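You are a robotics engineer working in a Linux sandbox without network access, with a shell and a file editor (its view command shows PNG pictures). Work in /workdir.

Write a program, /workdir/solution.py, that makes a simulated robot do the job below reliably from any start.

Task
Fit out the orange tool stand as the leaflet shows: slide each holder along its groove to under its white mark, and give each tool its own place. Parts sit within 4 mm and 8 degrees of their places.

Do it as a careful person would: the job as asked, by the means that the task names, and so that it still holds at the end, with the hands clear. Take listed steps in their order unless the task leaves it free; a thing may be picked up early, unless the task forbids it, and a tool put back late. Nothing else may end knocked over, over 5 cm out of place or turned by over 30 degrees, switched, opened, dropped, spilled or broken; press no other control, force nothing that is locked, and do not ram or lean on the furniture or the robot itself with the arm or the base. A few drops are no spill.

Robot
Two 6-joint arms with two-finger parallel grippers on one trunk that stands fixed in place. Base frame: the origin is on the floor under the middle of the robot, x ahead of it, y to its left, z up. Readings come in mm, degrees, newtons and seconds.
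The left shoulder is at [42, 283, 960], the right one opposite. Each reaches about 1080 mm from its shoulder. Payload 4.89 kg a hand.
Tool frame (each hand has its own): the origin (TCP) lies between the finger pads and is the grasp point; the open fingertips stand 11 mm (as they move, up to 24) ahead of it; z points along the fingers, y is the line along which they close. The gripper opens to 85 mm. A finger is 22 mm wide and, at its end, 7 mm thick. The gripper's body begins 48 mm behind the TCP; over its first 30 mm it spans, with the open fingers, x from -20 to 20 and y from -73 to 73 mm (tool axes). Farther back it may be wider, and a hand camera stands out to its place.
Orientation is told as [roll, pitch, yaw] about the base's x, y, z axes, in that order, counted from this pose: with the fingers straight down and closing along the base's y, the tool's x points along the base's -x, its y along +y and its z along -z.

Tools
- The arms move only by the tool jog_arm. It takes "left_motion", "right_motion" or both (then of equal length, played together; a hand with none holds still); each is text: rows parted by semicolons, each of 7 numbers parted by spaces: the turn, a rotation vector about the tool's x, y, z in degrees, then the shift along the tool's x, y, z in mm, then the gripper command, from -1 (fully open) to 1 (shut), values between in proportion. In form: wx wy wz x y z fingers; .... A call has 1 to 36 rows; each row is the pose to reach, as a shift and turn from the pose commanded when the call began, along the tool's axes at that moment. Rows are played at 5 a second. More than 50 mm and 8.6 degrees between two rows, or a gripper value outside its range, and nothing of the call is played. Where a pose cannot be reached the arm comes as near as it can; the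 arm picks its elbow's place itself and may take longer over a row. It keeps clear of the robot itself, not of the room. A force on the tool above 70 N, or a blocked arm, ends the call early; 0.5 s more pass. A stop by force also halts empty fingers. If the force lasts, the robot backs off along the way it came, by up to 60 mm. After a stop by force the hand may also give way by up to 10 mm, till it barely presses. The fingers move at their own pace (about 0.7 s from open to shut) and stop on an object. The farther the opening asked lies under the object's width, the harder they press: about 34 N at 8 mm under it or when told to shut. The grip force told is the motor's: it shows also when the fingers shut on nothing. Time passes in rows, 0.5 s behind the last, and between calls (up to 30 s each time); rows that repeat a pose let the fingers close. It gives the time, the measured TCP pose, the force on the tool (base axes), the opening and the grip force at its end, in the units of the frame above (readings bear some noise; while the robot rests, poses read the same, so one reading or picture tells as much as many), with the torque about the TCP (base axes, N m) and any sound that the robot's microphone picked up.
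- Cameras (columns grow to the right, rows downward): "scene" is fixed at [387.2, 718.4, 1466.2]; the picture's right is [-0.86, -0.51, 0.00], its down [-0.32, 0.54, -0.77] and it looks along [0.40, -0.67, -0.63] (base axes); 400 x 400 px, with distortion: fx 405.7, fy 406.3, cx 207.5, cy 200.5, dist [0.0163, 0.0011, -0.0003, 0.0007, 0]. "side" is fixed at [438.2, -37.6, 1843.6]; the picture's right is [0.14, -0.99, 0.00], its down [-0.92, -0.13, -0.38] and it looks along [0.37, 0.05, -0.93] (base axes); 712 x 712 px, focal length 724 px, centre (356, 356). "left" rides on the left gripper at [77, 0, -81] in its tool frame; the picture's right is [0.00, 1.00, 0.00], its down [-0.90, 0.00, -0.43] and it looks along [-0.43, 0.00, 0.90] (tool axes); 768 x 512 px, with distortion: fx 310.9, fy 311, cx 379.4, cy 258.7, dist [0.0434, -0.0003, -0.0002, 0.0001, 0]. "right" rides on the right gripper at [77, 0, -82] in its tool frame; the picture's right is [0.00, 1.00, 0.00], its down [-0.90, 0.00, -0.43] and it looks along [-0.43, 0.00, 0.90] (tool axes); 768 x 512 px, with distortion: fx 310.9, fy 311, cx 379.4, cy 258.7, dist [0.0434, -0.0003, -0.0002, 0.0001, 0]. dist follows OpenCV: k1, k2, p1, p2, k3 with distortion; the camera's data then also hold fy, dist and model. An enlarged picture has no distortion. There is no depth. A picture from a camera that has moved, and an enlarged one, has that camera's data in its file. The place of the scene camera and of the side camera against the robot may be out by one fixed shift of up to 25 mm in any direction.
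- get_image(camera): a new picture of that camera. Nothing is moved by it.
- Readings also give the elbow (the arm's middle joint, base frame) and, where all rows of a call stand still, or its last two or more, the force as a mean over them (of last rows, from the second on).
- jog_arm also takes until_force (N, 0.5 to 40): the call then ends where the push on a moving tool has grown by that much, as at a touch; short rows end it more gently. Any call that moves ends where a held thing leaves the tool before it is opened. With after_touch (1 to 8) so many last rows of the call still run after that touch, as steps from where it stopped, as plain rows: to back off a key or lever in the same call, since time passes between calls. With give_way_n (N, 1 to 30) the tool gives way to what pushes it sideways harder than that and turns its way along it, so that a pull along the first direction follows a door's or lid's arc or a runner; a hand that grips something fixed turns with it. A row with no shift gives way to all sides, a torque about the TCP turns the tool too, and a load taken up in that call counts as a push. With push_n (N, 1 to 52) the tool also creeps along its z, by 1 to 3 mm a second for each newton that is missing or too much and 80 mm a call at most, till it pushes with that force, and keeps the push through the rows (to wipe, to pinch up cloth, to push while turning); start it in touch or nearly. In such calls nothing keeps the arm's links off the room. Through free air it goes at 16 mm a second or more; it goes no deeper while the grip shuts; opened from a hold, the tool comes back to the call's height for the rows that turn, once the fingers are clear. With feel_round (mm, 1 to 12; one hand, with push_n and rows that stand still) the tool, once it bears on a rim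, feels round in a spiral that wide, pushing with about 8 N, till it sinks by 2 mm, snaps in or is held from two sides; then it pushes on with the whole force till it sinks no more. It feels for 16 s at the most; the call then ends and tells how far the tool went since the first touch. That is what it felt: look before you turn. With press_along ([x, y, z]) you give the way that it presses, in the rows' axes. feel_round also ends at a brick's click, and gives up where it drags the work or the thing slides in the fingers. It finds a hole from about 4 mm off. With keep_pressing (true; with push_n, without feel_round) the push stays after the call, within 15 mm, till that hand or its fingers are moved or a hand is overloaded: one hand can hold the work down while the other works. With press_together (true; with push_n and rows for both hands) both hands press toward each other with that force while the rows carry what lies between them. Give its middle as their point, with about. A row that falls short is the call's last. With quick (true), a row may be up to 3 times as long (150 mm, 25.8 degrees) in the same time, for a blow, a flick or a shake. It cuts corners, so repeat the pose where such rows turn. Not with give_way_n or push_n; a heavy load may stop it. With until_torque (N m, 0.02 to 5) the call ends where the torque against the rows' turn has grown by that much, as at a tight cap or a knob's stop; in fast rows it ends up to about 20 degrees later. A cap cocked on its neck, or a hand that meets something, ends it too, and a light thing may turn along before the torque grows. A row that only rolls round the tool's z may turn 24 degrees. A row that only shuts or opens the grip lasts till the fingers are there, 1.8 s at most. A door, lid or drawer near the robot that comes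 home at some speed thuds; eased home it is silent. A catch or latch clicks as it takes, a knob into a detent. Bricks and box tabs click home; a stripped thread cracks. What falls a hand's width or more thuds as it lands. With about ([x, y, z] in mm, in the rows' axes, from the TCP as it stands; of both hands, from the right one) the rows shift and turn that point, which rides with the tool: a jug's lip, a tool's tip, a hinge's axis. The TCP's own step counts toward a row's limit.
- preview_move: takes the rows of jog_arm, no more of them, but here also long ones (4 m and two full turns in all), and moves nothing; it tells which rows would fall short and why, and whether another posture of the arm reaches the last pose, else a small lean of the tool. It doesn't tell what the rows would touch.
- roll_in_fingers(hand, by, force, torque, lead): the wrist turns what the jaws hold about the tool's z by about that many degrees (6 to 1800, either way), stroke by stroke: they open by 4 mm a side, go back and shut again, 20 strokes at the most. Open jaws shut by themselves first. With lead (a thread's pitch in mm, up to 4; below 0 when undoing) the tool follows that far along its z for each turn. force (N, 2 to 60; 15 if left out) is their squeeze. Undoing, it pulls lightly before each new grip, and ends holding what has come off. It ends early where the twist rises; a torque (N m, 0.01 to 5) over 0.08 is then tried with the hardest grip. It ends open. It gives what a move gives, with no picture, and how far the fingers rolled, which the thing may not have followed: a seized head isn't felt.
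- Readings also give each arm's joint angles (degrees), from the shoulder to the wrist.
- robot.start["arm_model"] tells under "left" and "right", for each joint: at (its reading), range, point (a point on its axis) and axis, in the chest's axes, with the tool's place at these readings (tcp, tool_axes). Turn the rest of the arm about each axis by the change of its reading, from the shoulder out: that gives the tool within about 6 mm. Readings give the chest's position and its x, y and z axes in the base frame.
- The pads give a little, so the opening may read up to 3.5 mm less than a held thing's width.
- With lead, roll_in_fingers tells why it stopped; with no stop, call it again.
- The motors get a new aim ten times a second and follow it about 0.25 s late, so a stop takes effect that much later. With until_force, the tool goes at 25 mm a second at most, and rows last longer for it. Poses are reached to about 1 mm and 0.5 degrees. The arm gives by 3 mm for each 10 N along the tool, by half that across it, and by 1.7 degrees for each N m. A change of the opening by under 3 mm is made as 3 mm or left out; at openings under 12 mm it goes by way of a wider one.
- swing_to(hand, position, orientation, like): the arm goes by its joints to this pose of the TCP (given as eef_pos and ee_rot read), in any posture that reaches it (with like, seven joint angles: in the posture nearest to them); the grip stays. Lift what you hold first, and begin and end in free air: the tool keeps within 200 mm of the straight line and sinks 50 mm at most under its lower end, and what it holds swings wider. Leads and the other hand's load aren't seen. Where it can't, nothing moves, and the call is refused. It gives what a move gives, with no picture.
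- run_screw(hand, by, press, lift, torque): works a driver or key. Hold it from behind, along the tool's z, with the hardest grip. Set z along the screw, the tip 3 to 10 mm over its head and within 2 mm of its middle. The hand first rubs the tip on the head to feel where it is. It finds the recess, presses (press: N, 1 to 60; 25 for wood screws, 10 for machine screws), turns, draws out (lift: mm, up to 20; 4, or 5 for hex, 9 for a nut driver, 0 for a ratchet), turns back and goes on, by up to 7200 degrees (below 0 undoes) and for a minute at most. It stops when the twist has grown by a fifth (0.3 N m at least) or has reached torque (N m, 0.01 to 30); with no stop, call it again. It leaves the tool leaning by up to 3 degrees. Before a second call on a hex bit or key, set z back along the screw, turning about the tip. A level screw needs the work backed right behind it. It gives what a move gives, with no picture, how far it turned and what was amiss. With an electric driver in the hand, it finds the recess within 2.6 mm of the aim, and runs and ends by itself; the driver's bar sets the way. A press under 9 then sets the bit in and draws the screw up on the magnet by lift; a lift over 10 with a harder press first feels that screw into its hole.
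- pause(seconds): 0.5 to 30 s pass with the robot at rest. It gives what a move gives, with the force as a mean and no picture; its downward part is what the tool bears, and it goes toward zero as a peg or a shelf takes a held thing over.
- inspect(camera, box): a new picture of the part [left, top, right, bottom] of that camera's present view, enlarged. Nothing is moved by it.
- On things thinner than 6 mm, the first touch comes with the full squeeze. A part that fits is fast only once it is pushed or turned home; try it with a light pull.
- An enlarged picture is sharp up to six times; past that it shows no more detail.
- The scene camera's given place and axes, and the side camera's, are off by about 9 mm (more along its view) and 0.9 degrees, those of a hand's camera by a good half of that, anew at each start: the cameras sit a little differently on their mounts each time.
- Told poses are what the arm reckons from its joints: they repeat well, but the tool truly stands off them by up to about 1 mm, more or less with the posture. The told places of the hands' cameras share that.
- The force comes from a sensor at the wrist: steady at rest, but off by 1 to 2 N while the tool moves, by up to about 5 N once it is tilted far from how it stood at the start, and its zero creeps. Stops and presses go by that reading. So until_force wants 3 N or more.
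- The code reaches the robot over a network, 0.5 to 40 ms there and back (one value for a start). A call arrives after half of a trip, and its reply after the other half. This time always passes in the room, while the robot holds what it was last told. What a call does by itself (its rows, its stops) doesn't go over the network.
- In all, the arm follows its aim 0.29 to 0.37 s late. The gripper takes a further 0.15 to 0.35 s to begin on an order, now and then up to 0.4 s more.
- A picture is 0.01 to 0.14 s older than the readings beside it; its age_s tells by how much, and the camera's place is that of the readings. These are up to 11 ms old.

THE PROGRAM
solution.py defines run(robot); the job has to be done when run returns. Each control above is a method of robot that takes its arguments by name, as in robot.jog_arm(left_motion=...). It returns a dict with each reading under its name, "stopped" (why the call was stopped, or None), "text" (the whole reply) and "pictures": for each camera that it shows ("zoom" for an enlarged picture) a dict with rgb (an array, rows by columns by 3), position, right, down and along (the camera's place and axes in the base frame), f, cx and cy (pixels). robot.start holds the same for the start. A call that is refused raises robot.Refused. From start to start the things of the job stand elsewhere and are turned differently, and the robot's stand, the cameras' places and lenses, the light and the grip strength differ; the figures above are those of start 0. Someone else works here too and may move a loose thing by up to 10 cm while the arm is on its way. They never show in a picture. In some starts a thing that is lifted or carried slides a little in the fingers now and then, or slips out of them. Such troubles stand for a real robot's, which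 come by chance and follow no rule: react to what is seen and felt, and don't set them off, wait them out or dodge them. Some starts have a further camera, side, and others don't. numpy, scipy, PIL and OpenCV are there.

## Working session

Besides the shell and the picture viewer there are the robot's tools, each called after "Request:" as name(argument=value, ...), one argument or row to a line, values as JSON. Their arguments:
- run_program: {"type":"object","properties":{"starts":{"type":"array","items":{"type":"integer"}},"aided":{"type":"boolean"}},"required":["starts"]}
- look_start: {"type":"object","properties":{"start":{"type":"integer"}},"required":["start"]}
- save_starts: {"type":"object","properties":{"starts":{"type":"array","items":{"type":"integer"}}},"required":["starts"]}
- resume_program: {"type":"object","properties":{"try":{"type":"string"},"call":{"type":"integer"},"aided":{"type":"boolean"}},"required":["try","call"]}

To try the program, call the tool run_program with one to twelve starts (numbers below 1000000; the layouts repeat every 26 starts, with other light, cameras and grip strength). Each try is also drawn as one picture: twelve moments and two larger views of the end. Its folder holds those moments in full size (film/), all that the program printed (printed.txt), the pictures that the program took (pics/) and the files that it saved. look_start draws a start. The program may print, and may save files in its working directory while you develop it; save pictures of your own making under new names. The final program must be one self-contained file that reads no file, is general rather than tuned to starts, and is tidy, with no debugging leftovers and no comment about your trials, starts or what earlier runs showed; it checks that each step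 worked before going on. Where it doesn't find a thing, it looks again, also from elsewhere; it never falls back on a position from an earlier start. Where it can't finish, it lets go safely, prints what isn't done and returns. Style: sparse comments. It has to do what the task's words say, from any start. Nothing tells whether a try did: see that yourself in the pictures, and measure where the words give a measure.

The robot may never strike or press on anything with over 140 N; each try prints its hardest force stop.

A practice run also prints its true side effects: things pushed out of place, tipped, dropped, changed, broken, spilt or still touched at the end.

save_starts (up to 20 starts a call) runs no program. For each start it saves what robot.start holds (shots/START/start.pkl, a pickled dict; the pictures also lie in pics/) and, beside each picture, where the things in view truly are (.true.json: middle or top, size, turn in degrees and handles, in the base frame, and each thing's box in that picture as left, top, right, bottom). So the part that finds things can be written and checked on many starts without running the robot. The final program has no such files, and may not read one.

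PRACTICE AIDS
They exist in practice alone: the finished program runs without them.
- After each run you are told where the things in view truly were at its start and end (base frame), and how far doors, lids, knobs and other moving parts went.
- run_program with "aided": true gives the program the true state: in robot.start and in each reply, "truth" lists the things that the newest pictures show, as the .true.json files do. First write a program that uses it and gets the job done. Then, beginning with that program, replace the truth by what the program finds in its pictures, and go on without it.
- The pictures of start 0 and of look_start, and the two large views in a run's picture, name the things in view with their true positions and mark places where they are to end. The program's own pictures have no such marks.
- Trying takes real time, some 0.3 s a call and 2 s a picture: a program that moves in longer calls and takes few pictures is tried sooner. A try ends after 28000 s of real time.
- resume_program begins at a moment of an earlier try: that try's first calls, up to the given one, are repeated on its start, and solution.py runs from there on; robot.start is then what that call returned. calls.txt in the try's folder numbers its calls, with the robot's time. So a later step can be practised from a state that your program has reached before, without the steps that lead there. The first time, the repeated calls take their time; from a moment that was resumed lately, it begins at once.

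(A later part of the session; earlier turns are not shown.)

```bash
cd /workdir; cat src/f_search.py src/h_shop.py
```

```text
# ---------------------------------------------------------------- finding the parts

LIKELY = 0.29


class Find(NamedTuple):
    """A pose and the share of its edges that the pictures confirm; the score also counts its colour."""
    score: float = 0
    agreement: float = 0
    T: np.ndarray = None

    @property
    def sure(self):
        return self.score > LIKELY and self.agreement > 0.55


def likeliest(finds):
    return max(finds, key=lambda find: find.score, default=Find())


def worth(rays, distance):
    """How much a camera at the end of each ray tells: the most from near and from above."""
    length = norm(rays)
    return np.minimum(distance / length, 1) ** 1.5 * np.clip(rays[..., 2] / length / 0.8, 0, 1) ** 2


def bell(values, mean, spread):
    return np.exp(-0.5 * np.sum(((values - mean) / spread) ** 2, axis=-1)) / np.prod(spread)


def outline_match(view, grain, points, along):
    """How well the grain of a picture follows edges, given by points and directions in the camera's frame."""
    flat = points[..., :2] / points[..., 2:]
    u, v = np.moveaxis(along[..., :2] - flat * along[..., 2:], -1, 0)
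    seen = sample(grain, (flat * view.f + view.centre) / 2)
    return np.mean((seen[..., 0] * (v * v - u * u) - seen[..., 1] * 2 * u * v) / (u * u + v * v + 1e-6), axis=-1)


class Search:
    """Looks for parts that rest at the cells, which are points on the bench. Tints and grains are of half size."""

    def __init__(self, views, cells, bench, screens, rng):
        self.cells, self.rng, self.views, self.tints, self.grains, weights = cells, rng, [], [], [], []
        for view in views:
            weight = view.shows(cells + 25 * EZ, screens) * worth(view.T[:3, 3] - cells, 200)
            bare = bench[view.shows(bench, screens)]
            if len(bare) < 8 or not weight.any():
                continue
            r, g, b = cv2.split(np.log(cv2.pyrDown(view.rgb.astype(np.float32)) + 8))
            tint = cv2.merge([g, r - g, g - b])
            dx, dy = (cv2.Sobel(tone(view), -1, *order) for order in ((1, 0), (0, 1)))
            xx, yy, xy = (np.sum(a * b, axis=2) for a, b in ((dx, dx), (dy, dy), (dx, dy)))
            grain = cv2.merge([xx - yy, 2 * xy]) / (xx + yy + 9 * np.median(xx + yy) + 30)[..., None]
            self.views.append(view)
            self.tints.append(tint - np.median(sample(tint, view.project(bare) / 2), axis=0))
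            self.grains.append(cv2.pyrDown(cv2.GaussianBlur(grain, (0, 0), 1)))
            weights.append(weight)
        weights = np.reshape(weights, (-1, len(cells)))
        weights *= weights > 0.3 * weights.max(axis=0, initial=0)
        self.weights = weights / (weights.sum(axis=0) + 0.02)

    def cell(self, model, T):
        return np.argmin(norm(self.cells - apply(T, model.core).mean(axis=0)))

    def colour(self, model, cells, points, T):
        """How well the pictures show the model's paint, tilted like T, at points with a row for each cell."""
        score, paints = np.zeros(points.shape[:-2]), model.paint[:1] if T[2, 2] > 0.8 else model.paint[-2:]
        for view, tint, weight in zip(self.views, self.tints, self.weights[:, cells]):
            seen = sample(tint, view.project(points[weight > 0]) / 2)
            mine = sum(bell(seen, *paint) for paint in paints)
            share = (mine / (mine + bell(seen, (-0.1, 0.005, 0), (0.3, 0.035, 0.045)) + 10)).mean(axis=-1)
            score[weight > 0] += weight[weight > 0, None] * share
        return score

    def edges(self, model, cells, poses):
        """How well the pictures show the model's outline, for each of the cells and each of the poses there."""
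        score = np.zeros((len(cells), len(poses)))
        points, along = model.outlines
        for view, grain, weight in zip(self.views, self.grains, self.weights[:, cells]):
            back, mine = inv(view.T), np.flatnonzero(weight)
            rays = unit(view.T[:3, 3] - self.cells[cells[mine]])
            places = apply(back, self.cells[cells[mine]]).astype(np.float32)
            for k, T in enumerate(poses if len(mine) else ()):
                side = np.argmax(rays @ T[:3, :3] @ DIRECTIONS.T, axis=1)
                R = (back[:3, :3] @ T[:3, :3]).T.astype(np.float32)
                local = (points @ R + (back[:3, :3] @ T[:3, 3]).astype(np.float32))[side] + places[:, None]
                score[mine, k] += weight[mine] * outline_match(view, grain, local, (along @ R)[side])
        return score

    def guesses(self, model, rest, count):
        """The likeliest poses for one way of resting, apart from each other."""
        def turned(n):
            same = model.round and abs(rest[2, 2]) > 0.99
            return np.array([turn(EZ, 360 * k / n) @ rest for k in range(1 if same else n)])

        def colour(cells, poses):
            return self.colour(model, cells, self.cells[cells, None, None] + apply(poses, model.core), rest)

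        cells = np.arange(len(self.cells))
        cells = np.argsort(-colour(cells, turned(6)).max(axis=1))[:max(len(cells) // 12, 400)]
        poses = turned(int(np.clip(model.shape.radius, 36, 60)))
        score = self.edges(model, cells, poses) * (0.15 + colour(cells, poses))
        found = []
        for _ in range(count):
            i, k = np.unravel_index(np.argmax(score), score.shape)
            if score[i, k] > 0:
                found.append((score[i, k], shift(self.cells[cells[i]]) @ poses[k]))
            near = norm(self.cells[cells] - self.cells[cells[i]]) < 15
            score[np.ix_(near, model.round | (poses[:, 0, :3] @ poses[k, 0, :3] > 0.85))] = 0
        return found

    def tumble(self, model, T):
        """Lets a guess tilt and rise, as on top of something else, to where its outline shows best."""
        cell, (points, along), middle = self.cell(model, T), model.outlines, shift(model.shape.middle)
        best, count = T[None], 1200
        for size in 1, 0.8, 0.6, 0.45, 0.3, 0.2, 0.12, 0.07:
            moves = twists(size * self.rng.normal(size=(count, 6)) * np.repeat([600 / model.shape.radius, 6], 3))
            trials = np.vstack([best, best[self.rng.integers(len(best), size=count)] @ middle @ moves @ inv(middle)])
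            lowest = trials[:, 2, 3] + (trials[:, 2, :3] @ model.shape.extent.T).min(axis=1)
            trials[:, 2, 3] += np.maximum(self.cells[cell, 2] - 2 - lowest, 0)
            score = 0
            for i in np.argsort(-self.weights[:, cell])[:4]:
                local = (inv(self.views[i].T) @ trials).astype(np.float32)
                side = np.argmax(inv(local @ middle)[:, :3, 3] @ DIRECTIONS.T, axis=1)
                edges = apply(local, points[side]), along[side] @ np.swapaxes(local[:, :3, :3], 1, 2)
                grain = cv2.GaussianBlur(self.grains[i], (0, 0), 2 * size)
                score += self.weights[i, cell] * outline_match(self.views[i], grain, *edges)
            score *= 0.15 + self.colour(model, [cell], apply(trials, model.core)[None], T)[0]
            best = trials[np.argsort(-score)[:int(5 + 40 * size)]]
        return best[0]

    def judge(self, model, T, others):
        """Fits the model near a pose."""
        cell = self.cell(model, T)
        views = [self.views[i] for i in np.argsort(-self.weights[:, cell])[:5] if self.weights[i, cell] > 0]
        tilt = 0 if model.steady(T) else 4
        fit = Fit(views, model.shape, T, freedoms((tilt, tilt, 6), (5, 5, 2)), others)
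        colour = self.colour(model, [cell], apply(fit.T, model.core)[None, None], T)[0, 0]
        return Find(fit.agreement * (0.2 + 0.8 * colour), fit.agreement, fit.T)

    def find(self, model, others, fallen=False, heaped=False):
        """The best match that is clear of the other bodies. It may have fallen over, or lie on top of something."""
        def clear(rest, depth):
            return [guess for guess in self.guesses(model, rest, 12) if not overlaps(model, guess[1], others, depth)]

        def first(guesses, count):
            return [T for _, T in sorted(sum(guesses, []), key=lambda guess: -guess[0])[:count]]

        guesses = [clear(rest, 6) for rest in (model.rests if fallen else model.rests[:1])]
        poses = first(guesses, 10 if fallen else 5)
        if heaped:
            raised = first([clear(shift(0, 0, z) @ rest, 14) for rest in model.rests for z in (11, 22)], 10)
            poses += [self.tumble(model, T) for T in raised + [T for row in guesses for _, T in row[:2]]]
        finds = [self.judge(model, T, others) for T in poses]
        best = likeliest([find for find in finds if not overlaps(model, find.T, others, 6)])
        if best.T is None:
            return best
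        return likeliest([best] + [self.judge(model, shift(step) @ best.T, others) for step in ring(4.5, 0, 4)])


def overlaps(model, T, bodies, depth):
    bodies = [body for body in bodies if body.name not in ("disc stand", "feet")]
    return gaps(moved(T, model.balls)[None], bodies).min() < -depth


# ---------------------------------------------------------------- looking

SLIPS = twists(np.array([*itertools.product([0], (-12, 0, 12), [0], (-6, 0, 6), [0], (-3, 4, 11)),
                         *itertools.product((-8, 0, 8), [0], (-8, 0, 8), [0], [0], [0])], float))


def past_board(eyes, points):
    """Which lines of sight the board or its posts hide, all in the stand's frame."""
    eyes, hidden = eyes.astype(np.float32), False
    pace = 1 / np.moveaxis(points.astype(np.float32) - eyes + 1e-3, -1, 0)
    for limits in [((0, 18), (-BOARD_END - 8, BOARD_END + 8), (-20, BOARD_TOP + 8))] + [
            ((18, 44), (y - 18, y + 18), (-20, BOARD_TOP)) for y in (-POST, POST)]:
        a, b = ([(pair[side] - eyes[..., k]) * pace[k] for k, pair in enumerate(limits)] for side in (0, 1))
        hidden |= np.minimum(a, b).max(axis=0, initial=0) < np.maximum(a, b).min(axis=0, initial=1)
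    return hidden


def rolled(hold, opening):
    """The hold of a six-sided handle, on its corners or on its flats as the opening tells."""
    roll = np.degrees(np.arctan2(hold[1, 1], hold[1, 0])) + 30 * (opening > 23)
    return hold @ turn(EZ, roll % 60 - 30)


class Workshop:
    """What is known of the bench, and how to learn more by looking."""

    def __init__(self, robot):
        self.rng = np.random.default_rng(1)
        self.left, self.right = self.arms = [Arm(robot, hand, self.rng) for hand in HANDS]
        self.left.other, self.right.other = self.right, self.left
        self.fixed = {name: Body(name, shape) for name, shape in furniture().items()}
        self.board = self.fixed["board"]
        self.screens = [self.fixed[name] for name in ("board", "posts", "block", "clamp post", "shelf")]
        self.parts = {name: Part(name, model) for kind, model in models().items()
                      for name in (("inner peg", "outer peg") if kind == "peg" else (kind,))}
        self.unexplored = Body("unexplored bench", plain(box((-282, 411), (-451, 960), (0, 115))))

    def bodies(self, *but):
        everything = [*self.fixed.values(), *self.parts.values(), self.unexplored]
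        return [body for body in everything if body.T is not None and body not in but]

    def loose_parts(self):
        return [part for part in self.parts.values() if part.T is not None and not part.placed]

    def park(self, arm):
        if not arm.parked:
            arm.travel(arm.rest, self.bodies())

    def roomy(self, arm, q, opening):
        return gaps(arm.balls(q[None], opening), self.bodies()).min() > 7

    def over_bench(self, places, margin=20):
        return np.all(apply(inv(self.board.T), places)[:, :2] > BENCH_LOW + margin, axis=1)

    def go(self, arm, q, opening=None):
        """Parks the other arm and travels to q; a load stays over the bench. Empty fingers take on the opening."""
        self.park(arm.other)
        if opening is not None and (opening < arm.asked or self.roomy(arm, arm.q, opening)):
            arm.asked = opening
        arm.travel(q, self.bodies(arm.load), self.over_bench if arm.load else None)
        if opening is not None and arm.asked != opening:
            arm.grip(opening)

    def vantage(self, arms, points, need, distance, used=(), along=(0.2, 0, -1), spread=(0.5, 0.5, 0), count=4000):
        """The gain, arm and joint angles from which a camera sees the most of the points, from a new side."""
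        rng = self.rng
        target = points[rng.choice(len(points), count, p=need / need.sum())]
        along = unit(rng.normal(along, spread, (count, 3))) @ self.board.T[:3, :3].T
        right = unit(np.cross(rng.normal(size=(count, 3)), along))
        eyes = target - along * distance * rng.uniform(0.85, 1.3, (count, 1))
        cameras = np.tile(np.eye(4), (count, 1, 1))
        cameras[:, :3] = np.stack([right, np.cross(along, right), along, eyes], axis=-1)
        cameras = cameras @ turn(EX, -12)
        options = []
        for arm in arms:
            q = joints(arm.hand, cameras @ inv(CAMERA))
            index = np.flatnonzero(~np.isnan(q[:, 0]))[:3000]
            local = apply(inv(cameras[index]), points)
            x, y = local[..., 0] / local[..., 2], local[..., 1] / local[..., 2]
            seen = (local[..., 2] > 0) & (np.abs(x) < 1.0) & (y > -0.68) & (y < 0.15)
            seen &= ~past_board(apply(inv(self.board.T), eyes[index])[:, None], apply(inv(self.board.T), points))
            gain = (seen * worth(eyes[index, None] - points, distance)) @ need
            gain *= np.exp(-norm((q[index] - arm.q) * STRIDE) / 3000) * (1 - 0.5 * strain(q[index]))
            for view in used:
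                gain *= np.clip(norm(eyes[index] - view.T[:3, 3]) / (0.5 * distance), 0.1, 1)
            options += [(g, arm, q[i]) for g, i in zip(gain, index) if g > 0]
        options.sort(key=lambda option: -option[0])
        for gain, arm, q in options[:300]:
            balls = arm.balls(q[None], WIDE_OPEN)
            if min(gaps(balls, self.bodies()).min(), arm.own_gap(balls, arm.other.rest)[0]) > 18:
                return gain, arm, q
        return 0, None, None

    def view_of(self, points, used, distance=220, arms=None, along=(0.2, 0, -1), spread=(0.5, 1, 0)):
        """A picture of the points from a new side, in a list that is empty if there is no such side."""
        points = np.atleast_2d(points)
        for scale in 1, 1.5, 2.2:
            _, arm, q = self.vantage(arms or self.arms, points, np.ones(len(points)), scale * distance, used, along,
                                     scale * np.array(spread), 40000 // len(points))
            if arm:
                self.go(arm, q, WIDE_OPEN)
                return [arm.look()]
        return []

    def locate_stand(self):
        """Looks round from where the hands start, then has each of them look at the stand's face."""
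        pictures = self.left.robot.start["pictures"]
        fixed = [fixed_view(picture) for name, picture in pictures.items() if name not in HANDS]
        homes, views = [shift(arm.T[:3, 3]) for arm in self.arms], []
        for yaw, pitch in (0, -35), (-40, -35), (40, -35), (-70, -20), (0, -15):
            for arm, home in zip(self.arms, homes):
                q = joints(arm.hand, home @ turn(EZ, yaw) @ turn(EY, pitch) @ FINGERS_DOWN)
                if arm.own_gap(arm.balls(q, WIDE_OPEN), arm.other.q)[0] > 0:
                    arm.travel(q[0], [])
                    views.append(arm.look())
            self.board.T = find_stand(fixed + views, self.rng)
            if self.board.T is not None and self.calibrate(views):
                break
        else:
            raise Trouble("the orange stand is not to be seen")
        self.unexplored.T = self.board.T
        self.choose_rests()
        face = apply(self.board.T, [(-10, y, z) for y in (-BOARD_END, 0, BOARD_END) for z in (0, BOARD_TOP)])
        for arm in self.arms:
            views += self.view_of(face, (), 400, [arm], (1, 0, -0.8), (0, 0.5, 0.1))
        self.calibrate(views)
        return views

    def choose_rests(self):
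        for arm in self.arms:
            places = [shift(400, y * arm.side, z) for y in (560, 480, 400) for z in (1170, 1260)]
            rests = joints(arm.hand, places @ FINGERS_DOWN)
            arm.rest = rests[np.argmax(gaps(arm.balls(rests, WIDE_OPEN) + (0, 0, 0, 25), self.bodies()).min(axis=1))]

    def calibrate(self, views):
        found = calibrate(views, self.board, self.fixed["feet"].shape, [arm.mount for arm in self.arms])
        for body in self.fixed.values():
            body.T = self.board.T
        return found

    def bench_points(self, spacing, centre=None, radius=np.inf):
        x, y = np.meshgrid(*(np.arange(low + 10, high, spacing) for low, high in zip(BENCH_LOW, BENCH_HIGH)))
        points = np.c_[x.ravel(), y.ravel(), np.zeros(x.size)]
        points = apply(self.board.T, points[self.board.shape.distance(points + 15 * EZ) > 5])
        return points if centre is None else points[norm((points - centre)[:, :2]) < radius]

    def search(self, views, centre=None, radius=np.inf):
        return Search(views, self.bench_points(4.5, centre, radius), self.bench_points(20), self.screens, self.rng)

    def coverage(self, view, points):
        return worth(view.T[:3, 3] - points, 300) * view.shows(points + 15 * EZ, self.screens[:2])

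    def explore(self, points, need, used):
        """Takes a picture of the points that need it most, and lessens their need."""
        gain, arm, q = self.vantage(self.arms, points + 15 * EZ, need, 300, used)
        if gain < 0.004 * len(points):
            return []
        self.go(arm, q, WIDE_OPEN)
        view = arm.look()
        need *= 1 - 0.6 * self.coverage(view, points)
        return [view]

    def survey(self):
        """Finds the stand, then the parts."""
        views = self.locate_stand()
        points = self.bench_points(35)
        x, y = apply(inv(self.board.T), points)[:, :2].T
        need, close = np.where((x < 0) | (y > 0), 1.0, 0.5), []
        for _ in range(10):
            close += self.explore(points, need, close)
        views += close
        self.calibrate(views)
        for looks in self.behind_board, self.fill_in, self.fill_in, self.fill_in, None:
            search = self.search(views)
            for part in self.parts.values():
                if part.T is None:
                    find = search.find(part.model, self.bodies(self.unexplored))
                    if find.score < 0.45:
                        fallen = search.find(part.model, self.bodies(self.unexplored), fallen=True)
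                        find = fallen if fallen.sure and fallen.score > find.score else find
                    part.T = find.T if find.score > LIKELY else None
            if looks is None or all(part.T is not None for part in self.parts.values()):
                break
            looks(views)
        self.unexplored.T = None

    def behind_board(self, views):
        """Adds pictures along the back of the board."""
        for y in 165, -165, 165, -165, 0:
            views += self.view_of(apply(self.board.T, (34, y, 40)), views, 260)

    def fill_in(self, views):
        """Adds pictures of what the others show least."""
        points = self.bench_points(35)
        need = np.exp(-3 * sum(self.coverage(view, points) for view in views))
        for _ in range(2):
            views += self.explore(points, need, views)

    def seek(self, part):
        """Looks for a part that is not where it was: first near there, then all over the bench."""
        views, finds, decoys = [], [], []
        for centre, radius, looks in [(part.last_seen, 190, 3)] * (part.last_seen is not None) + [(None, np.inf, 10)]:
            points = self.bench_points(30, centre, radius)
            need = np.ones(len(points))
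            for k in range(looks if len(points) else 0):
                views += self.explore(points, need, views)
                if k == 4:
                    self.behind_board(views)
                search = self.search(views, centre, radius)
                hint = search.find(part.model, self.bodies() + decoys, fallen=True)
                if hint.score < LIKELY and k in (1, 2, 5, 9):
                    hint = search.find(part.model, self.bodies() + decoys, fallen=True, heaped=True)
                if hint.score > LIKELY - 0.04:
                    finds.append(self.examine(part, apply(hint.T, part.shape.middle), views))
                    if finds[-1].sure:
                        return
                    decoys += [Body("decoy", part.shape, hint.T)] * (centre is None or k > 0)
        part.last_seen = None
        if likeliest(finds).score < LIKELY:
            raise Stuck(f"the {part.name} is not to be found")
        part.T = likeliest(finds).T

    def examine(self, part, point, views):
        """Looks from three sides at where a part may have fallen, and at the loose parts it may have knocked."""
        close = []
        for _ in range(3):
            close += self.view_of(point, close)
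        search = self.search(views[-1:] + close, point, 100)
        views += close
        stale = {other: search.judge(other.model, other.T, self.bodies(other)) for other in self.loose_parts()
                 if norm(other.middle - point) < 90}
        stale = {other: find for other, find in stale.items() if not find.sure}
        found = search.find(part.model, self.bodies(*stale), True, True)
        if found.sure:
            part.T, part.examined = found.T, True
            for other in stale:
                find = search.find(other.model, self.bodies(other), True, True)
                if find.score > max(LIKELY, stale[other].score):
                    other.T = find.T
        return found

    def lose(self, part):
        part.last_seen, part.T, part.placed = part.middle, None, False

    def confirm(self, view, target):
        """Brings the loose parts in a view up to date. Raises Moved if the target or another one has been moved."""
        changed = []
        for part in self.loose_parts():
            others, T, tilt = self.bodies(part), part.T, 0.5 if part.model.steady(part.T) else 3
            if part is not target and norm(part.middle - view.T[:3, 3]) > 330:
                continue
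            freedom = freedoms((tilt, tilt, 3), (3, 3, 0.4))
            fit = Fit([view], part.shape, T, freedom, others)
            if part is not target and (fit.seen < 40 or fit.agreement > 0.35):
                continue
            search = self.search([view], part.middle, 125)
            here, elsewhere = search.judge(part.model, fit.T, others), search.find(part.model, others)
            likelier = elsewhere.score > max(1.2 * here.score, LIKELY)
            rival = Fit([view], part.shape, elsewhere.T, freedom, others) if likelier else fit
            if rival.agreement > max(fit.agreement + 0.05, 0.5):
                part.T = rival.T
            elif part is target and fit.agreement < (0.3 if part.examined else 0.5):
                self.lose(part)
                raise Moved(f"the {part.name} is gone")
            elif part is target:
                part.T = fit.T
            if max(part.off(T)) > 6:
                changed.append(part.name)
        if changed:
            raise Moved(f"the {changed[0]} has moved")

    def sight_load(self, arm, view):
        """Measures how the load sits in the fingers."""
        part = arm.load
        if "tool" in part.name:
            arm.hold = rolled(arm.hold, arm.opening)
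        pads = apply(inv(arm.hold), (fingertip(arm.opening) - 12) * EZ)
        freedom, others = freedoms((1.5, 6, 1.5), (4, 0.7, 4), arm.T), self.bodies(part)

        def fit(spreads, slip=np.eye(4)):
            return Fit([view], part.shape, arm.T @ slip @ arm.hold, freedom, others, spreads + (0.5, 0.3), pads)

        def merit(trial):
            return trial.agreement - 0.004 * sum(apart(trial.T @ shift(pads), arm.T @ arm.hold @ shift(pads)))

        best = max(fit((0.8,)), fit((2.5, 1)), key=merit)
        if merit(best) < 0.68:
            best = max(best, *(fit((1.8, 0.8), slip) for slip in SLIPS), key=merit)
        if best.agreement > 0.25:
            arm.hold = inv(arm.T) @ best.T
        elif arm.pick.width < THIN:
            raise Dropped(f"the {part.name} is not in the fingers")
        part.T = arm.T @ arm.hold

    def sight_board(self, view, near):
        """The board's pose as this picture shows it, the truest near a point."""
        fit = Fit([view], self.board.shape, self.board.T, freedoms((0.1, 0.1, 0.15), (1, 1, 1)),
                  self.bodies(self.board), (1.5, 0.7, 0.4), apply(inv(self.board.T), near))
        return fit.T if fit.agreement > 0.4 else self.board.T

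    def sight_holder(self, view, holder, near):
        """The pose of a hung holder as this picture shows it, or None. What is on the holder moves with it."""
        board, others = self.sight_board(view, near), self.bodies(holder, *holder.contents)
        y = (inv(self.board.T) @ holder.T)[1, 3]

        def fit(offset):
            contents = [Body(part.name, part.shape, shift(offset * board[:3, 1]) @ part.T) for part in holder.contents]
            return Fit([view], holder.shape, board @ hung(holder.name, y + offset),
                       freedoms((0.15, 0.4, 0.2), (0.3, 3, 0.3), board), others + contents, (2.5, 1, 0.5))

        best = fit(0)
        if best.agreement < 0.65 and best.seen > 30:
            best = max([best, *map(fit, range(-48, 49, 8))], key=lambda trial: trial.agreement + 0.05 * (trial is best))
        if best.agreement < 0.45 or best.seen < 30:
            return None
        holder.move(self.board.T @ hung(holder.name, (inv(board) @ best.T)[1, 3]))
        return best.T
```

```bash
cd /workdir; cat src/b_stand.py src/d_parts.py
```

```text
# ---------------------------------------------------------------- the stand and the bench
# The stand's frame lies on the bench under the middle of the board's face: x into the board, y left, z up.

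BOARD_END, BOARD_TOP, POST = 230.0, 240.0, 195.0
BOTTOM_GROOVE, MIDDLE_GROOVE, TOP_GROOVE = GROOVES = 48.7, 126.7, 204.7
MARKS = {"pocket": (-125.0, BOTTOM_GROOVE), "walnut rack": (35.0, MIDDLE_GROOVE), "beech rack": (160.0, TOP_GROOVE),
         "inner peg": (-75.0, TOP_GROOVE), "outer peg": (-178.0, TOP_GROOVE)}
MARK_CENTRES = np.array([(0, y, z + 20) for y, z in MARKS.values()])
BENCH_LOW, BENCH_HIGH = np.array([-282.0, -451.0]), np.array([205.0, 560.0])


def face_line(y, z):
    return np.array([(0, y[0], z[0]), (0, y[1], z[0]), (0, y[1], z[1]), (0, y[0], z[1])], float), -EX


def board_shape():
    levels = [4.5] + [z + d for z in GROOVES for d in (-2.0, 9.2)] + [BOARD_TOP]
    slats = [face_line((-BOARD_END, BOARD_END), levels[i:i + 2]) for i in range(0, 8, 2)]
    marks = [face_line((y + 11.5, y - 11.5), (z - 6.8, z + 8.1)) for _, y, z in MARK_CENTRES]
    return Shape([], slats + marks, plain=[box((0, 18), (-BOARD_END, BOARD_END), (4, BOARD_TOP))], orange=True)


def plain(*solids):
    return Shape([], plain=solids)


def furniture():
    """What stands fixed around the board."""
    feet = [box((-121, 41), (y - 12, y + 12), (0, 5)) for y in (-POST, POST)]
    posts = [box((18, 38), (y - 12, y + 12), (0, 232)) for y in (-POST, POST)]
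    leaflet = box((0, 80), (-245, 245), (-5, 305), shift(196, 0, 128) @ turn(EY, 27))
    holes = [(ring(7.7, 45) + (-46, 346 + y, 0), EZ) for y in (-58, 0, 58)]
    return {"bench": plain(box((-282, 411), (-451, 1400), (-60, 0))),
            "wall": plain(box((435, 600), (-1500, 1500), (0, 1500))),
            "board": board_shape(),
            "feet": Shape(feet),
            "posts": Shape(posts),
            "shelf": plain(box((208, 460), (-245, 245), (0, 132)), leaflet),
            "block": Shape([box((-66, -26), (261, 431), (0, 45))], holes),
            "disc stand": Shape([box((-115, -75), (-419, -315), (0, 26))]),
            "clamp post": plain(box((-5, 45), (480, 530), (0, 142))),
            "bowl kit": plain(box((-240, -125), (483, 960), (0, 24)), box((-125, -85), (572, 960), (0, 24)),
                              lathe((66, 0), (66, 42), frame=shift(10, 635, 0)), box((-125, 65), (738, 960), (0, 50))),
            "bowl leaflet": plain(box((150, 420), (610, 1100), (0, 300)))}


# ---------------------------------------------------------------- the parts
# A holder's frame has the stand's axes when it hangs, and starts at the lower edge of its back plate.

NECK, PEG_HEIGHT, HOLE_DEPTH, HOLE_PITCH = 35.8, 14.0, -27.5, 38.0
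SPARE, THIN = 14.0, 6.0


def hung(name, y):
    """A holder's pose in the stand's frame when it hangs in its groove."""
    return shift(0, y, MARKS[name][1] - NECK - 0.65) @ turn(EY, -1.45)


def tongue(width):
    y = (-width / 2, width / 2)
    return [box((-1.6, 0), y, (0, NECK + 1.6)), box((-1.6, 7.9), y, (NECK, NECK + 1.6)),
            box((6.3, 7.9), y, (NECK, 51.5))]


def rack_shape(height, bore):
    holes = [(ring(bore, z) + (HOLE_DEPTH, y, 0), normal)
             for y in (-HOLE_PITCH, 0, HOLE_PITCH) for z, normal in ((height, EZ), (0, -EZ))]
    return Shape([box((-45.6, -1.6), (-56, 56), (0, height)), *tongue(70)], holes)


def pocket_shape():
    body = Solid(np.vstack([outline((-43.6, -1.6), (-31, 31), z, 4) for z in (0, 31.7)]))
    return Shape([body, *tongue(50)], [(outline((-41.2, -4), (-28.6, 28.6), 31.7, 1.6), EZ)])


def peg_shape():
    axis = shift(0, 0, PEG_HEIGHT) @ turn(EY, -90)
    knob = lathe((6.5, 52), (8.5, 54), (8.5, 59), (5, 61.8), frame=axis)
    return Shape([lathe((6.5, 1.6), (6.5, 54), frame=axis), knob, *tongue(34)], spacing=2)


def centre_shape(*head):
    return Shape([lathe((5, 0), (6, 1.5), (7, 40))] + [lathe(*profile) for profile in head], spacing=2)


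def tool_shape(*shaft):
    handle = lathe((8, 11.2), (12.3, 20), (12.3, 66), (8.5, 74), sides=6)
    return Shape([handle, lathe((7.75, 0), (7.75, 11.2)), lathe(*shaft, sides=12)])


def cork_shape(radius=3.0):
    inner = np.array([14, 25, 33]) - radius
    signs = np.array(list(itertools.product((-1, 1), repeat=3)))
    bulge = unit(np.array([p for p in itertools.product((0, 0.45, 1), repeat=3) if max(p) == 1]))
    body = Solid(np.vstack([sign * (inner + radius * bulge) for sign in signs]))
    ridges = [(np.array([a, b]) * inner + radius * unit(a + b), unit(a + b))
              for a, b in itertools.combinations(signs, 2) if a @ b == 1]
    return Shape([body], ridges)


def ring_shape(outer, inner, thickness):
    z = thickness / 2
    return Shape([lathe((outer, -z), (outer, z), sides=36)], [(ring(inner, z), EZ), (ring(inner, -z), -EZ)])


def spins(count, *flips):
    """The turns about z, and the half turns about other axes, that leave a part as it was."""
    turns = [turn(EZ, 360 * k / count) for k in range(count)]
    return np.array(turns + [T @ turn(axis, 180) for axis in flips for T in turns])


class Model:
    """A kind of part. paint is its colour against the bench's and the spread of that, seen at the core points;
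    bare metal has two more such pairs for when it has fallen over and mirrors the ceiling or the board.
    It is laid out with the direction down downward, if propped in a stand then so far over the bench.
    A grip is a middle, a closing axis, a width and a cost. walls is the shape of a hollow part as fingers meet it."""

    def __init__(self, shape, paint, core, down, grips, symmetries=spins(1), propped=0, walls=None):
        self.shape, self.grips = shape, grips
        self.paint, self.core = np.reshape(paint, (-1, 2, 3)), np.array(core, float)
        self.symmetries, self.balls, self.walls = symmetries, shape.balls(), walls or shape
        self.round, self.propped = len(symmetries) >= 24, propped
        self.balance = np.average(self.balls[:, :3], axis=0, weights=self.balls[:, 3] ** 2)
        self.rests = self.resting_poses(down)
        self.rests[0][2, 3] += propped

    def resting_poses(self, down):
        """The poses in which it can stay on the bench with its core over the origin, the usual one first."""
        hull = ConvexHull(self.shape.extent)
        planes, (a, b, c) = hull.equations, np.swapaxes(hull.points[hull.simplices], 0, 1)
        feet = self.balance - (planes @ np.r_[self.balance, 1])[:, None] * planes[:, :3]
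        within = (feet @ planes[:, :3].T + planes[:, 3]).max(axis=1) < 0.3
        steady = planes[within & (norm(np.cross(b - a, c - a)) > 4), :3]
        downs = [min(steady, key=lambda normal: angle(normal, down)) if np.max(steady @ down) > 0.99 else down]
        for normal in steady:
            if np.max(self.symmetries[:, :3, :3] @ normal @ np.transpose(downs)) < 0.96:
                downs.append(normal)
        turns = [swing(normal, -EZ) for normal in downs]
        return [shift(*-apply(T, self.core).mean(axis=0)[:2], -apply(T, self.shape.extent)[:, 2].min()) @ T
                for T in turns]

    def steady(self, T):
        """Whether a pose is one of resting firmly in the usual way."""
        return not self.propped and np.max(T[2, :3] @ self.symmetries[:, :3, :3] @ self.rests[0][2, :3]) > 0.9995

    def outlines(self):
        """For each of DIRECTIONS, evenly picked edge points that show from there, and the edges' directions."""
        rows = []
        for direction in DIRECTIONS:
            index = self.shape.visible(self.shape.middle + 300 * direction)
            length = np.cumsum(self.shape.weight[index] * norm(np.cross(self.shape.along[index], direction)))
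            rows.append(index[np.searchsorted(length, (np.arange(40) + 0.5) / 40 * length[-1])])
        return self.shape.points[rows].astype(np.float32), self.shape.along[rows].astype(np.float32)

    def grasps(self):
        """Tool poses in the part's frame, one of each symmetric set, with their widths and costs."""
        rows, known = [], set()
        x, z = np.meshgrid(np.arange(-10, 11, 2.0), np.arange(-35, 0, 2.0))
        for middle, axis, width, cost in self.grips:
            tip, wide = fingertip(width), gripper(width + SPARE)
            pads = np.array([np.c_[x.ravel(), np.full(x.size, y), z.ravel() + tip] for y in (-width / 2, width / 2)])
            hand = np.vstack([gripper(width + 4), wide, moved(shift(0, 0, -20), wide)])
            for tilt, spin, depth in itertools.product(range(0, 360, 15), (0, 180), (1, 4, 7.5, 12, 17)):
                T = shift(middle) @ swing(EY, axis) @ turn(EY, tilt) @ turn(EZ, spin) @ shift(0, 0, depth - tip)
                key = min(map(tuple, (self.symmetries @ T)[:, :3].reshape(-1, 12).round(2)))
                touch = min(self.walls.distance(apply(T, pads)) < 1.5, key=sum)
                room = np.min(self.walls.distance(apply(T, hand[:, :3])) - hand[:, 3])
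                if key not in known and sum(touch) > 17 and room > 0.5:
                    weak = 60 / sum(touch) + (5 / z.ravel()[touch].mean()) ** 4
                    rows.append((T, width, cost + weak + 4 * (1 - self.in_sight(inv(T), width)) ** 2))
                known.add(key)
        return tuple(map(np.array, zip(*rows)))

    def lifting_costs(self):
        """The grasps' costs, raised for those that do not come from above when the part rests as usual."""
        grasps, _, own = self.grasps
        down = -self.rests[0][2, :3] @ self.symmetries[:, :3, :3]
        steep = np.max(grasps[:, :3, 2] @ down.T - np.abs(grasps[:, :3, 1] @ down.T), axis=1)
        return own + 12 * np.maximum(0.6 - steep, 0)

    def in_sight(self, hold, width):
        """The share of the part's outline that the camera of the hand that holds it sees."""
        eye = CAMERA[:3, 3]
        side = np.argmax(DIRECTIONS @ (apply(inv(hold), eye) - self.shape.middle))
        points = apply(hold, self.outlines[0][side])
        local = apply(inv(CAMERA), points)
        seen = np.all(np.abs(local[:, :2]) < local[:, 2:] * (1.15, 0.75), axis=1)
        seen &= ~behind(gripper(width)[:-3], eye, points)
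        return np.mean(seen & ~self.shape.hides(apply(inv(hold), eye), self.outlines[0][side]))


def directions(count):
    z, a = np.linspace(-1, 1, 2 * count + 1)[1::2], 2.39996 * np.arange(count)
    return np.c_[np.sqrt(1 - z * z) * np.cos(a), np.sqrt(1 - z * z) * np.sin(a), z]


DIRECTIONS = directions(120)


def rack_model(height, bore, paint):
    grips = [((-23.6, side * y, height / 2), EX, 44, 0) for y in (47, 51) for side in (-1, 1)]
    grips += [((-30, y, height / 2), EZ, height, 1) for y in (-44, -19, 19, 44)]
    grips += [((-0.8, 0, 40), EY, 70, 3), ((-18.85, 0, height - 2), EX, 53.5, 2)]
    grips += [((7.1, y, 47), EX, 1.6, 8) for y in (-30, 0, 30)]
    return Model(rack_shape(height, bore), paint, [(-30, y, 12) for y in (-47, -19, 19, 47)], -EZ, grips)


def pocket_model(paint):
    sides = [box((x, x + 2.4), (-31, 31), (0, 31.7)) for x in (-43.6, -4)]
    sides += [box((-43.6, -1.6), (y, y + 2.4), (0, 31.7)) for y in (-31, 28.6)]
    grips = [((-25, 0, 18), EY, 62, 0), ((-21.8, 0, 15), EX, 43.6, 1), ((-17.85, 0, 30), EX, 51.5, 2)]
    grips += [((-42.4, y, 27), EX, 2.4, 6) for y in (-14, 0, 14)] + [((-25, y, 27), EY, 2.4, 6) for y in (-29.8, 29.8)]
    return Model(pocket_shape(), paint, [(-24, y, 16) for y in (-15, 0, 15)], -EZ, grips,
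                 walls=plain(*sides, *tongue(50), box((-43.6, -1.6), (-31, 31), (0, 4))))


def centre_model(paint, width, levels, *head):
    grips = [((0, 0, z), EY, width, 0) for z in levels] + [((0, 0, 24), EY, 13.2, 1)]
    return Model(centre_shape(*head), paint, [(0, 0, 50), (0, 0, 60)], -EZ, grips, spins(24))


def tool_model(paint, *shaft):
    grips = [((0, 0, z), EX, 24.6, cost) for z, cost in ((36, 0), (50, 0), (22, 3), (66, 3))]
    grips += [((0, 0, 3), EX, 15.5, 6)]
    grips += [((0, 0, z), EX, 2 * shaft[0][0] - 0.5, 10) for z in (-14, -32)]
    return Model(tool_shape(*shaft), paint, [(0, 0, z) for z in (25, 40, 55)], -EY, grips, spins(6))


def models():
    wood = (0, 0.085, 0.075), (0.3, 0.035, 0.04)
    return {
        "red tool": tool_model([(-0.8, 0.92, -0.15), (0.4, 0.25, 0.12)], (2, 0), (2, -50), (0.3, -60)),
        "green tool": tool_model([(0, -0.7, 0.2), (0.35, 0.2, 0.15)], (2.25, 0), (2.25, -65), (0.3, -75)),
        "blue tool": tool_model([(-0.35, -0.52, -0.78), (0.35, 0.15, 0.15)], (3, 0), (1.6, -85)),
        "tape": Model(ring_shape(38, 25, 24), [(0.1, 0, 0.5), (0.5, 0.08, 0.25)], ring(31.5, 0, 8), -EZ,
                      [((0, 0, 0), EY, 76, 0)], spins(24, EX)),
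        "disc": Model(ring_shape(50, 13, 12), [(-0.8, 0.25, 0.04), (0.5, 0.15, 0.08)], ring(35, 0, 8), -EX,
                      [((0, y, 0), EZ, 12, 0) for y in (28, 33)], spins(24), 5.5),
        "gold centre": centre_model([(-0.35, 0.16, 0.7), (0.45, 0.14, 0.25)], 24.8, (63,), [(10.4, 40), (10.4, 60)],
                                    [(10.4, 58), (12.4, 60), (12.4, 70)], [(2, 70), (0.3, 75)]),
        "walnut rack": rack_model(27.7, 7.6, [(-0.8, 0.07, -0.11), (0.4, 0.06, 0.08)]),
        "pocket": pocket_model([(-0.7, -0.13, -0.22), (0.4, 0.08, 0.12)]),
        "beech rack": rack_model(21.7, 4.5, wood),
        "cork block": Model(cork_shape(), wood,
                            [(0, y, z) for y in (-10, 10) for z in (-15, 15)], -EX,
                            [((0, 0, z), axis, width, 0) for z in (5, 19) for axis, width in ((EY, 50), (EX, 28))]
                            + [((0, 0, 0), EZ, 66, 0)], spins(2, EX)),
        "black centre": centre_model([(-1.2, -0.04, -0.11), (0.45, 0.08, 0.1)], 21.8, (54,),
                                     [(10.9, 40), (10.9, 63.7), (8, 67)], [(8, 66), (8, 74)], [(2, 74), (0.3, 79)]),
        "silver centre": centre_model([(-0.43, -0.03, -0.09), (0.25, 0.07, 0.09), (0.2, -0.14, -0.27),
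                                       (0.35, 0.07, 0.07), (-0.3, 0.1, -0.16), (0.25, 0.13, 0.08)],
                                      24, (50, 56), [(12, 40), (12, 60), (0.3, 80)]),
        "peg": Model(peg_shape(), wood, [(x, 0, PEG_HEIGHT) for x in (-22, -36, -50)], -EZ,
                     [((-30, 0, PEG_HEIGHT), axis, 13, 0) for axis in (EY, EZ)] + [((-0.8, 0, 28), EY, 34, 2)])}


class Part(Body):
    def __init__(self, name, model):
        super().__init__(name, model.shape)
        self.model, self.last_seen, self.tenants = model, None, []
        self.placed = self.examined = False

    @property
    def contents(self):
        return [part for part in self.tenants if part.placed]

    def move(self, T):
        for part in self.contents:
            part.T = T @ inv(self.T) @ part.T
        self.T = T

    @property
    def middle(self):
        return apply(self.T, self.shape.middle)

    @property
    def tippy(self):
        return "centre" in self.name and self.T[2, 2] > 0.9

    def off(self, T):
        """How far it is from a pose, in mm and degrees, whichever way round it may be."""
        degrees = min(apart(self.T @ S, T)[1] for S in self.model.symmetries)
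        if len(self.model.symmetries) >= 6:
            degrees = min(angle(self.T[:3, :3] @ S[:3, 2], T[:3, 2]) for S in self.model.symmetries)
        return norm(self.middle - apply(T, self.shape.middle)), degrees
```

```bash
cd /workdir; sed -n 1,330p src/j_job.py
```

```text
# ---------------------------------------------------------------- the steps of the leaflet

class Step:
    """A part, its support, its place in the support's frame and the poses in that frame that lead there."""

    def __init__(self, part, support, place, way):
        self.part, self.support, self.place, self.way = part, support, place, np.array(way)
        self.tried, self.trouble = [], None

    @property
    def goal(self):
        return self.support.T @ self.place

    @property
    def path(self):
        return self.support.T @ self.way

    @property
    def amiss(self):
        """Whether the part stands near its place but is to be set anew."""
        return False

    def off(self, mm, degrees):
        """Whether the part is off its place by more than that. Pictures show its height least well."""
        return norm(self.error() * (1, 1, 0.6)) > mm or self.part.off(self.goal)[1] > degrees

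    def carried(self, shop):
        bodies = shop.bodies(self.part)
        gap = gaps(moved(self.path, self.part.model.balls), bodies).min(axis=0)
        return np.where([body is self.support for body in bodies], FAR, gap)

    def options(self, shop):
        return [Options(shop, arm, self.part, self.path, CLEAR, self.carried(shop), blindness=self.blindness)
                for arm in shop.arms]

    def blindness(self, cameras):
        """A cost for cameras that look at the work from behind the board's face."""
        return np.clip(apply(inv(self.support.T), cameras[:, :3, 3])[:, 0] / 4 + 2, 0, 10)

    def sight(self, shop, arm):
        """Looks at the load and its support. Returns the tool's pose as a function of the part's on the support."""
        view = arm.look()
        shop.sight_load(arm, view)
        support, hand = self.sight_support(shop, view), inv(arm.hold)
        return lambda local: support @ local @ hand

    def error(self):
        """How far the part's middle is from its place, in the support's axes."""
        return apply(inv(self.support.T), self.part.middle) - apply(self.place, self.part.shape.middle)

    def correction(self):
        """Points at which to push the part, the way to push it and the fingers' opening, if it needs that."""
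        return None


class Hang(Step):
    """A holder enters its groove at one end of the board, tipped back a little, which gives it the most play.
    If it can only be held for so far, it is pushed for the rest."""

    def __init__(self, part, board, side, tongue_width, flank, held_for=np.inf):
        mark, self.groove = MARKS[part.name]
        self.side, self.flank, self.mouth = side, flank, side * (BOARD_END + tongue_width / 2)
        self.length = abs(self.mouth - mark)
        self.depth = min(held_for, self.length)
        way = [shift(-35, 0, 20) @ self.entered(-10), self.entered(-10)]
        way += [self.entered(d) for d in np.linspace(0, self.depth, int(self.depth / 40) + 2)]
        super().__init__(part, board, hung(part.name, mark), way)

    def entered(self, depth):
        return shift(-0.9, self.mouth - self.side * depth, self.groove + 1.3) @ turn(EY, 3) @ shift(0, 0, -NECK)

    def sight_support(self, shop, view):
        return shop.sight_board(view, self.part.middle)

    def deliver(self, shop, arm):
        along = -self.side * self.support.T[:3, 1]
        arm.line(self.sight(shop, arm)(self.entered(-10)), 8, until_force=6)
        for x, z in (0, 0), (0, 0), (0, 3), (0, -3), (-2, 0):
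            tool = self.sight(shop, arm)
            arm.reach(tool(shift(x, 0, z) @ self.entered(-4)))
            arm.feel(along)
            if self.progress(arm, tool) > 12 and self.runs_true(shop, arm):
                tool, depth = self.sight(shop, arm), self.held_depth(shop, arm)
                for _ in range(4):
                    if abs(depth - self.progress(arm, tool)) > 1:
                        arm.line(shift((depth - self.progress(arm, tool)) * along) @ arm.aim, 5, until_force=12)
                if self.progress(arm, tool) > 30:
                    return
            arm.line(shift((-10 - self.progress(arm, tool)) * along) @ arm.aim, 5)
        arm.line(tool(self.way[0]))
        raise Trouble(f"the {self.part.name} does not enter its groove")

    def held_depth(self, shop, arm):
        """How far the hand goes with the holder: as far as it is free to."""
        depths = np.linspace(self.depth, self.length, 9)
        paths = self.support.T @ [[self.entered(d) for d in row] for row in np.linspace(self.depth, depths, 6)]
        rating = Rating(shop, arm, self.part, paths @ inv(arm.hold), arm.opening, arm.opening + SPARE, CLEAR)
        free = (rating.cost < rating.cost[0] + 2) & ~rating.blocked.any(axis=1) & (rating.q[0, :, 4] * arm.q[4] > 0)
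        return depths[free].max(initial=self.depth)

    def progress(self, arm, tool):
        return -self.side * (arm.T[:3, 3] - tool(self.entered(0))[:3, 3]) @ self.support.T[:3, 1]

    def runs_true(self, shop, arm):
        """Whether the held holder lies level and in line with its groove."""
        self.sight(shop, arm)
        local = inv(self.support.T) @ self.part.T
        x, _, z = apply(local, (0, 0, NECK))
        return abs(x + 1) < 4.5 and abs(z - self.groove - 1) < 6 and abs(local[2, 1]) < 0.15

    def find(self, shop, view):
        for step in map(shop.step_of.get, self.part.contents):
            if step.strays:
                step.find(shop, view)
        return shop.sight_holder(view, self.part, self.part.middle) is not None

    def correction(self):
        miss, spring = self.error()[1], 3.0 if self.part.contents else 0.0
        if abs(miss) > max(1.8, 0.85 * spring):
            points = [(x, self.flank[0] * np.sign(miss), self.flank[1]) for x in (-20, -38)]
            return points, -(miss + spring * np.sign(miss)) * self.support.T[:3, 1], 0


class Stow(Step):
    """A part goes on a holder. strays are other poses that it may have there."""

    strays = ()

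    def __init__(self, part, holder, place, way):
        super().__init__(part, holder, place, way)
        holder.tenants.append(part)

    def sight_support(self, shop, view):
        T = shop.sight_holder(view, self.support, self.part.middle)
        return shop.sight_board(view, self.part.middle) @ inv(shop.board.T) @ self.support.T if T is None else T

    def find(self, shop, view):
        support = self.sight_support(shop, view)

        def best(*starts):
            others = shop.bodies(self.part)
            fits = [Fit([view], self.part.shape, support @ start, self.freedom, others) for start in starts]
            return max(fits, key=lambda fit: fit.agreement)

        fit = best(inv(self.support.T) @ self.part.T, self.place)
        if fit.agreement < 0.55 and self.strays:
            fit = max(fit, best(*self.strays), key=lambda fit: fit.agreement)
        if fit.agreement > 0.4 and fit.seen > 25:
            self.part.T = self.support.T @ inv(support) @ fit.T
            return True


class Lower(Stow):
    """A part goes straight down into its holder, by so far, until it is felt to stand."""

    freedom = freedoms((1, 1, 1.5), (0.7, 0.7, 0.4))

    def __init__(self, part, holder, place, depth):
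        self.depth = depth
        super().__init__(part, holder, place, [shift(0, 0, z) @ place for z in np.linspace(depth + 14, 0, 4)])

    @property
    def amiss(self):
        return self.off(3.3, 7) and not self.off(self.depth, 25)

    def deliver(self, shop, arm):
        for along, across in (0, 0), (-4.5, 0), (4.5, 0), (0, 2), (-8, 0), (8, 0), (0, -2):
            tool = self.sight(shop, arm)
            ray = unit(-apply(inv(self.support.T) @ tool(self.way[0]), CAMERA[:3, 3])[:2] + self.place[:2, 3])
            x, y = along * ray + across * ray[::-1] * (1, -1)
            arm.reach(tool(shift(x, y, self.depth + 6) @ self.place))
            if arm.line(tool(shift(x, y, self.depth - 8) @ self.place), 1.5, until_force=3):
                arm.line(tool(shift(0, 0, 4) @ self.place), 5, until_force=5)
                free = arm.line(tool(shift(0, 0, -6) @ self.place), 1, until_force=3)
                if not free and (arm.T[:3, 3] - tool(self.place)[:3, 3])[2] < 4:
                    return
            arm.line(tool(self.way[0]), 15)
        raise Trouble(f"the {self.part.name} does not go in")


class Loop(Stow):
    """A ring goes over a peg. If it has to be let go early, it is pushed for the rest."""

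    freedom = freedoms((1, 2.5, 2.5), (2.5, 0.7, 0.7))

    def __init__(self, part, peg, bore, middle, let_go):
        def at(x, drop=0):
            return shift(x, 0, PEG_HEIGHT - drop) @ turn(EY, -90)

        way = [at(-95), at(-67), at(let_go), at(let_go, bore - 6)]
        super().__init__(part, peg, at(middle, bore - 7), way)
        self.strays = [at(x, bore - 7) @ turn(EX, skew)
                       for x in np.arange(middle, -56, -7) for skew in range(-30, 31, 15)]

    def deliver(self, shop, arm):
        tool = self.sight(shop, arm)
        arm.reach(tool(self.way[0]))
        for local in self.way[1:-1]:
            if not arm.line(tool(local), 4, until_force=4):
                arm.line(tool(self.way[0]))
                raise Trouble(f"the {self.part.name} catches on its peg")
        arm.line(tool(self.way[-1]), 2, until_force=3)

    def correction(self):
        miss = self.error()[0]
        if miss < -2:
            front = -self.support.T[:3, 0] * self.part.shape.high[2] + 10 * EZ
            return [front @ self.part.T[:3, :3]], -miss * self.support.T[:3, 0], 40


def leaflet(parts, board):
    """The leaflet's panels, each with its steps."""
    def in_rack(rack, names, level, depths):
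        return [Lower(parts[name], parts[rack], shift(HOLE_DEPTH, y, level), depth)
                for name, y, depth in zip(names, (-HOLE_PITCH, 0, HOLE_PITCH), depths)]

    return [[Hang(parts["pocket"], board, -1, 50, (31, 16))],
            [Lower(parts["cork block"], parts["pocket"], shift(-22.8, 0, 37.6), 28)],
            [Hang(parts["walnut rack"], board, 1, 70, (56, 14), 55)],
            in_rack("walnut rack", ("gold centre", "black centre", "silver centre"), 27.7 - 40, (40, 40, 40)),
            [Hang(parts["beech rack"], board, 1, 70, (56, 11), 55)],
            in_rack("beech rack", ("blue tool", "green tool", "red tool"), 21.7, (85, 75, 60)),
            [Hang(parts[peg], board, -1, 34, (6.5, PEG_HEIGHT)) for peg in ("inner peg", "outer peg")],
            [Loop(parts["tape"], parts["outer peg"], 25, -18.2, -18.2),
             Loop(parts["disc"], parts["inner peg"], 13, -12.2, -42)]]


# ---------------------------------------------------------------- the job

class Fitter(Workshop):
    def __init__(self, robot):
        super().__init__(robot)
        self.panels = leaflet(self.parts, self.board)
        self.step_of, self.touched = {step.part: step for step in self.steps}, False
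        self.lanes = Body("lanes", plain(box((-95, 70), (-325, 325), (0, 300)), box((0, 400), (-260, 260), (0, 300))))

    @property
    def steps(self):
        return sum(self.panels, [])

    def arrange(self, panel):
        """Fills a rack from its other end if the hands get at it much better that way."""
        costs = []
        for _ in range(2):
            panel.reverse()
            costs.append(0)
            for step in panel:
                with self.turn_of(step):
                    costs[-1] += min(np.min(step.part.model.lifting_costs + place.cost) for place in step.options(self))
        if costs[0] + 3 < costs[1]:
            panel.reverse()

    @contextlib.contextmanager
    def turn_of(self, step):
        """Plans as if the steps before this one were done."""
        earlier = [(s, s.part.T) for s in self.steps[:self.steps.index(step)] if not s.part.placed]
        for s, _ in earlier:
            s.part.T, s.part.placed = s.goal, True
        try:
            yield
        finally:
            for s, T in earlier:
                s.part.T, s.part.placed = T, False

    def take(self, pick):
        arm = pick.arm
        try:
            self.go(arm, pick.start, WIDE_OPEN if self.roomy(arm, pick.start, WIDE_OPEN) else pick.ready)
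            self.confirm(arm.look(), pick.part)
            self.grasp(pick)
        except Trouble as trouble:
            if not isinstance(trouble, Moved):
                self.step_of[pick.part].tried.append(pick)
            if isinstance(trouble, Missed):
                self.lose(pick.part)
            raise

    def grasp(self, pick):
        arm, part = pick.arm, pick.part
        grasp, arm.asked, part.examined = part.T @ pick.hand, pick.ready, False
        if not arm.line(grasp @ shift(pick.back)):
            raise Trouble(f"the hand does not get to the {part.name}")
        arm.reach(grasp @ shift(0.7 * pick.back))
        arm.line(grasp, 5, until_force=6)
        if apart(arm.T, grasp)[0] < 3.5:
            arm.grip(pick.width - 11)
            if pick.width - 6 < arm.opening < pick.width + 4:
                arm.load, arm.hold, arm.pick = part, pick.hold, pick
                for away in pick.away:
                    arm.line(grasp @ away, 12)
                return
            arm.grip(pick.ready)
        arm.line(grasp @ shift(pick.back), 15)
        raise Missed(f"the fingers missed the {part.name}")

    def let_go(self, arm, back=CLEAR):
        part, arm.load = arm.load, None
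        part.T = arm.T @ arm.hold
        arm.grip(arm.opening + SPARE)
        arm.line(arm.aim @ shift(0, 0, -back), back / 3)

    def seats(self, arm, spots):
        """The tool's poses that set the load down at the spots, and how far they are raised for the fingers' sake."""
        tools = spots @ inv(arm.hold)
        fingers = moved(tools, np.vstack([gripper(arm.opening), gripper(arm.opening + SPARE)]))
        rise = np.maximum(3 - gaps(fingers, [self.fixed["bench"]])[:, 0], 0)
        tools[:, 2, 3] += rise
        return tools, rise

    def free_spot(self, arm, swept=np.zeros((0, 4))):
        """A free spot of the bench for the load, best one from which it can be taken to its place: the load's pose
        there, the joint angles above it and whether it is such a one. None if there is no spot."""
        part, model, step, count = arm.load, arm.load.model, self.step_of[arm.load], 20000
        self.sight_load(arm, arm.look())
        self.lanes.T = self.board.T
        with self.turn_of(step):
            places = step.options(self)
        rests = sorted(model.rests[bool(model.propped):], key=lambda rest: angle(rest[2, :3], model.rests[0][2, :3]))
        low, swept = BENCH_LOW + part.shape.radius + 12, swept[swept[:, 2] - swept[:, 3] < self.board.T[2, 3] + 100]
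        bends = np.sign(arm.q[4]) * np.array([1, -1])
        for drop, bend, lanes, rest in itertools.product((3, 25), bends, ([self.lanes], []), rests):
            spots = self.board.T @ twists(self.rng.uniform((0, 0, -180, *low, 0), (0, 0, 180, 120, 500, 0), (count, 6)))
            spots = spots @ rest @ model.symmetries[self.rng.integers(len(model.symmetries), size=count)]
            tools = spots @ inv(arm.hold)
            spots = spots[(tools[:, 2, 2] < 0.1) & ~np.isnan(joints(arm.hand, tools, bend)[:, 0])][:3000]
            balls = moved(spots, model.balls[::1 + len(model.balls) // 40] + (0, 0, 0, 25))
            room = gaps(balls, self.bodies(part, self.fixed["bench"]) + lanes).min(axis=1) + 25
            free = norm(apply(spots, [part.shape.middle]) - swept[:, :3]) - swept[:, 3] - part.shape.radius
```

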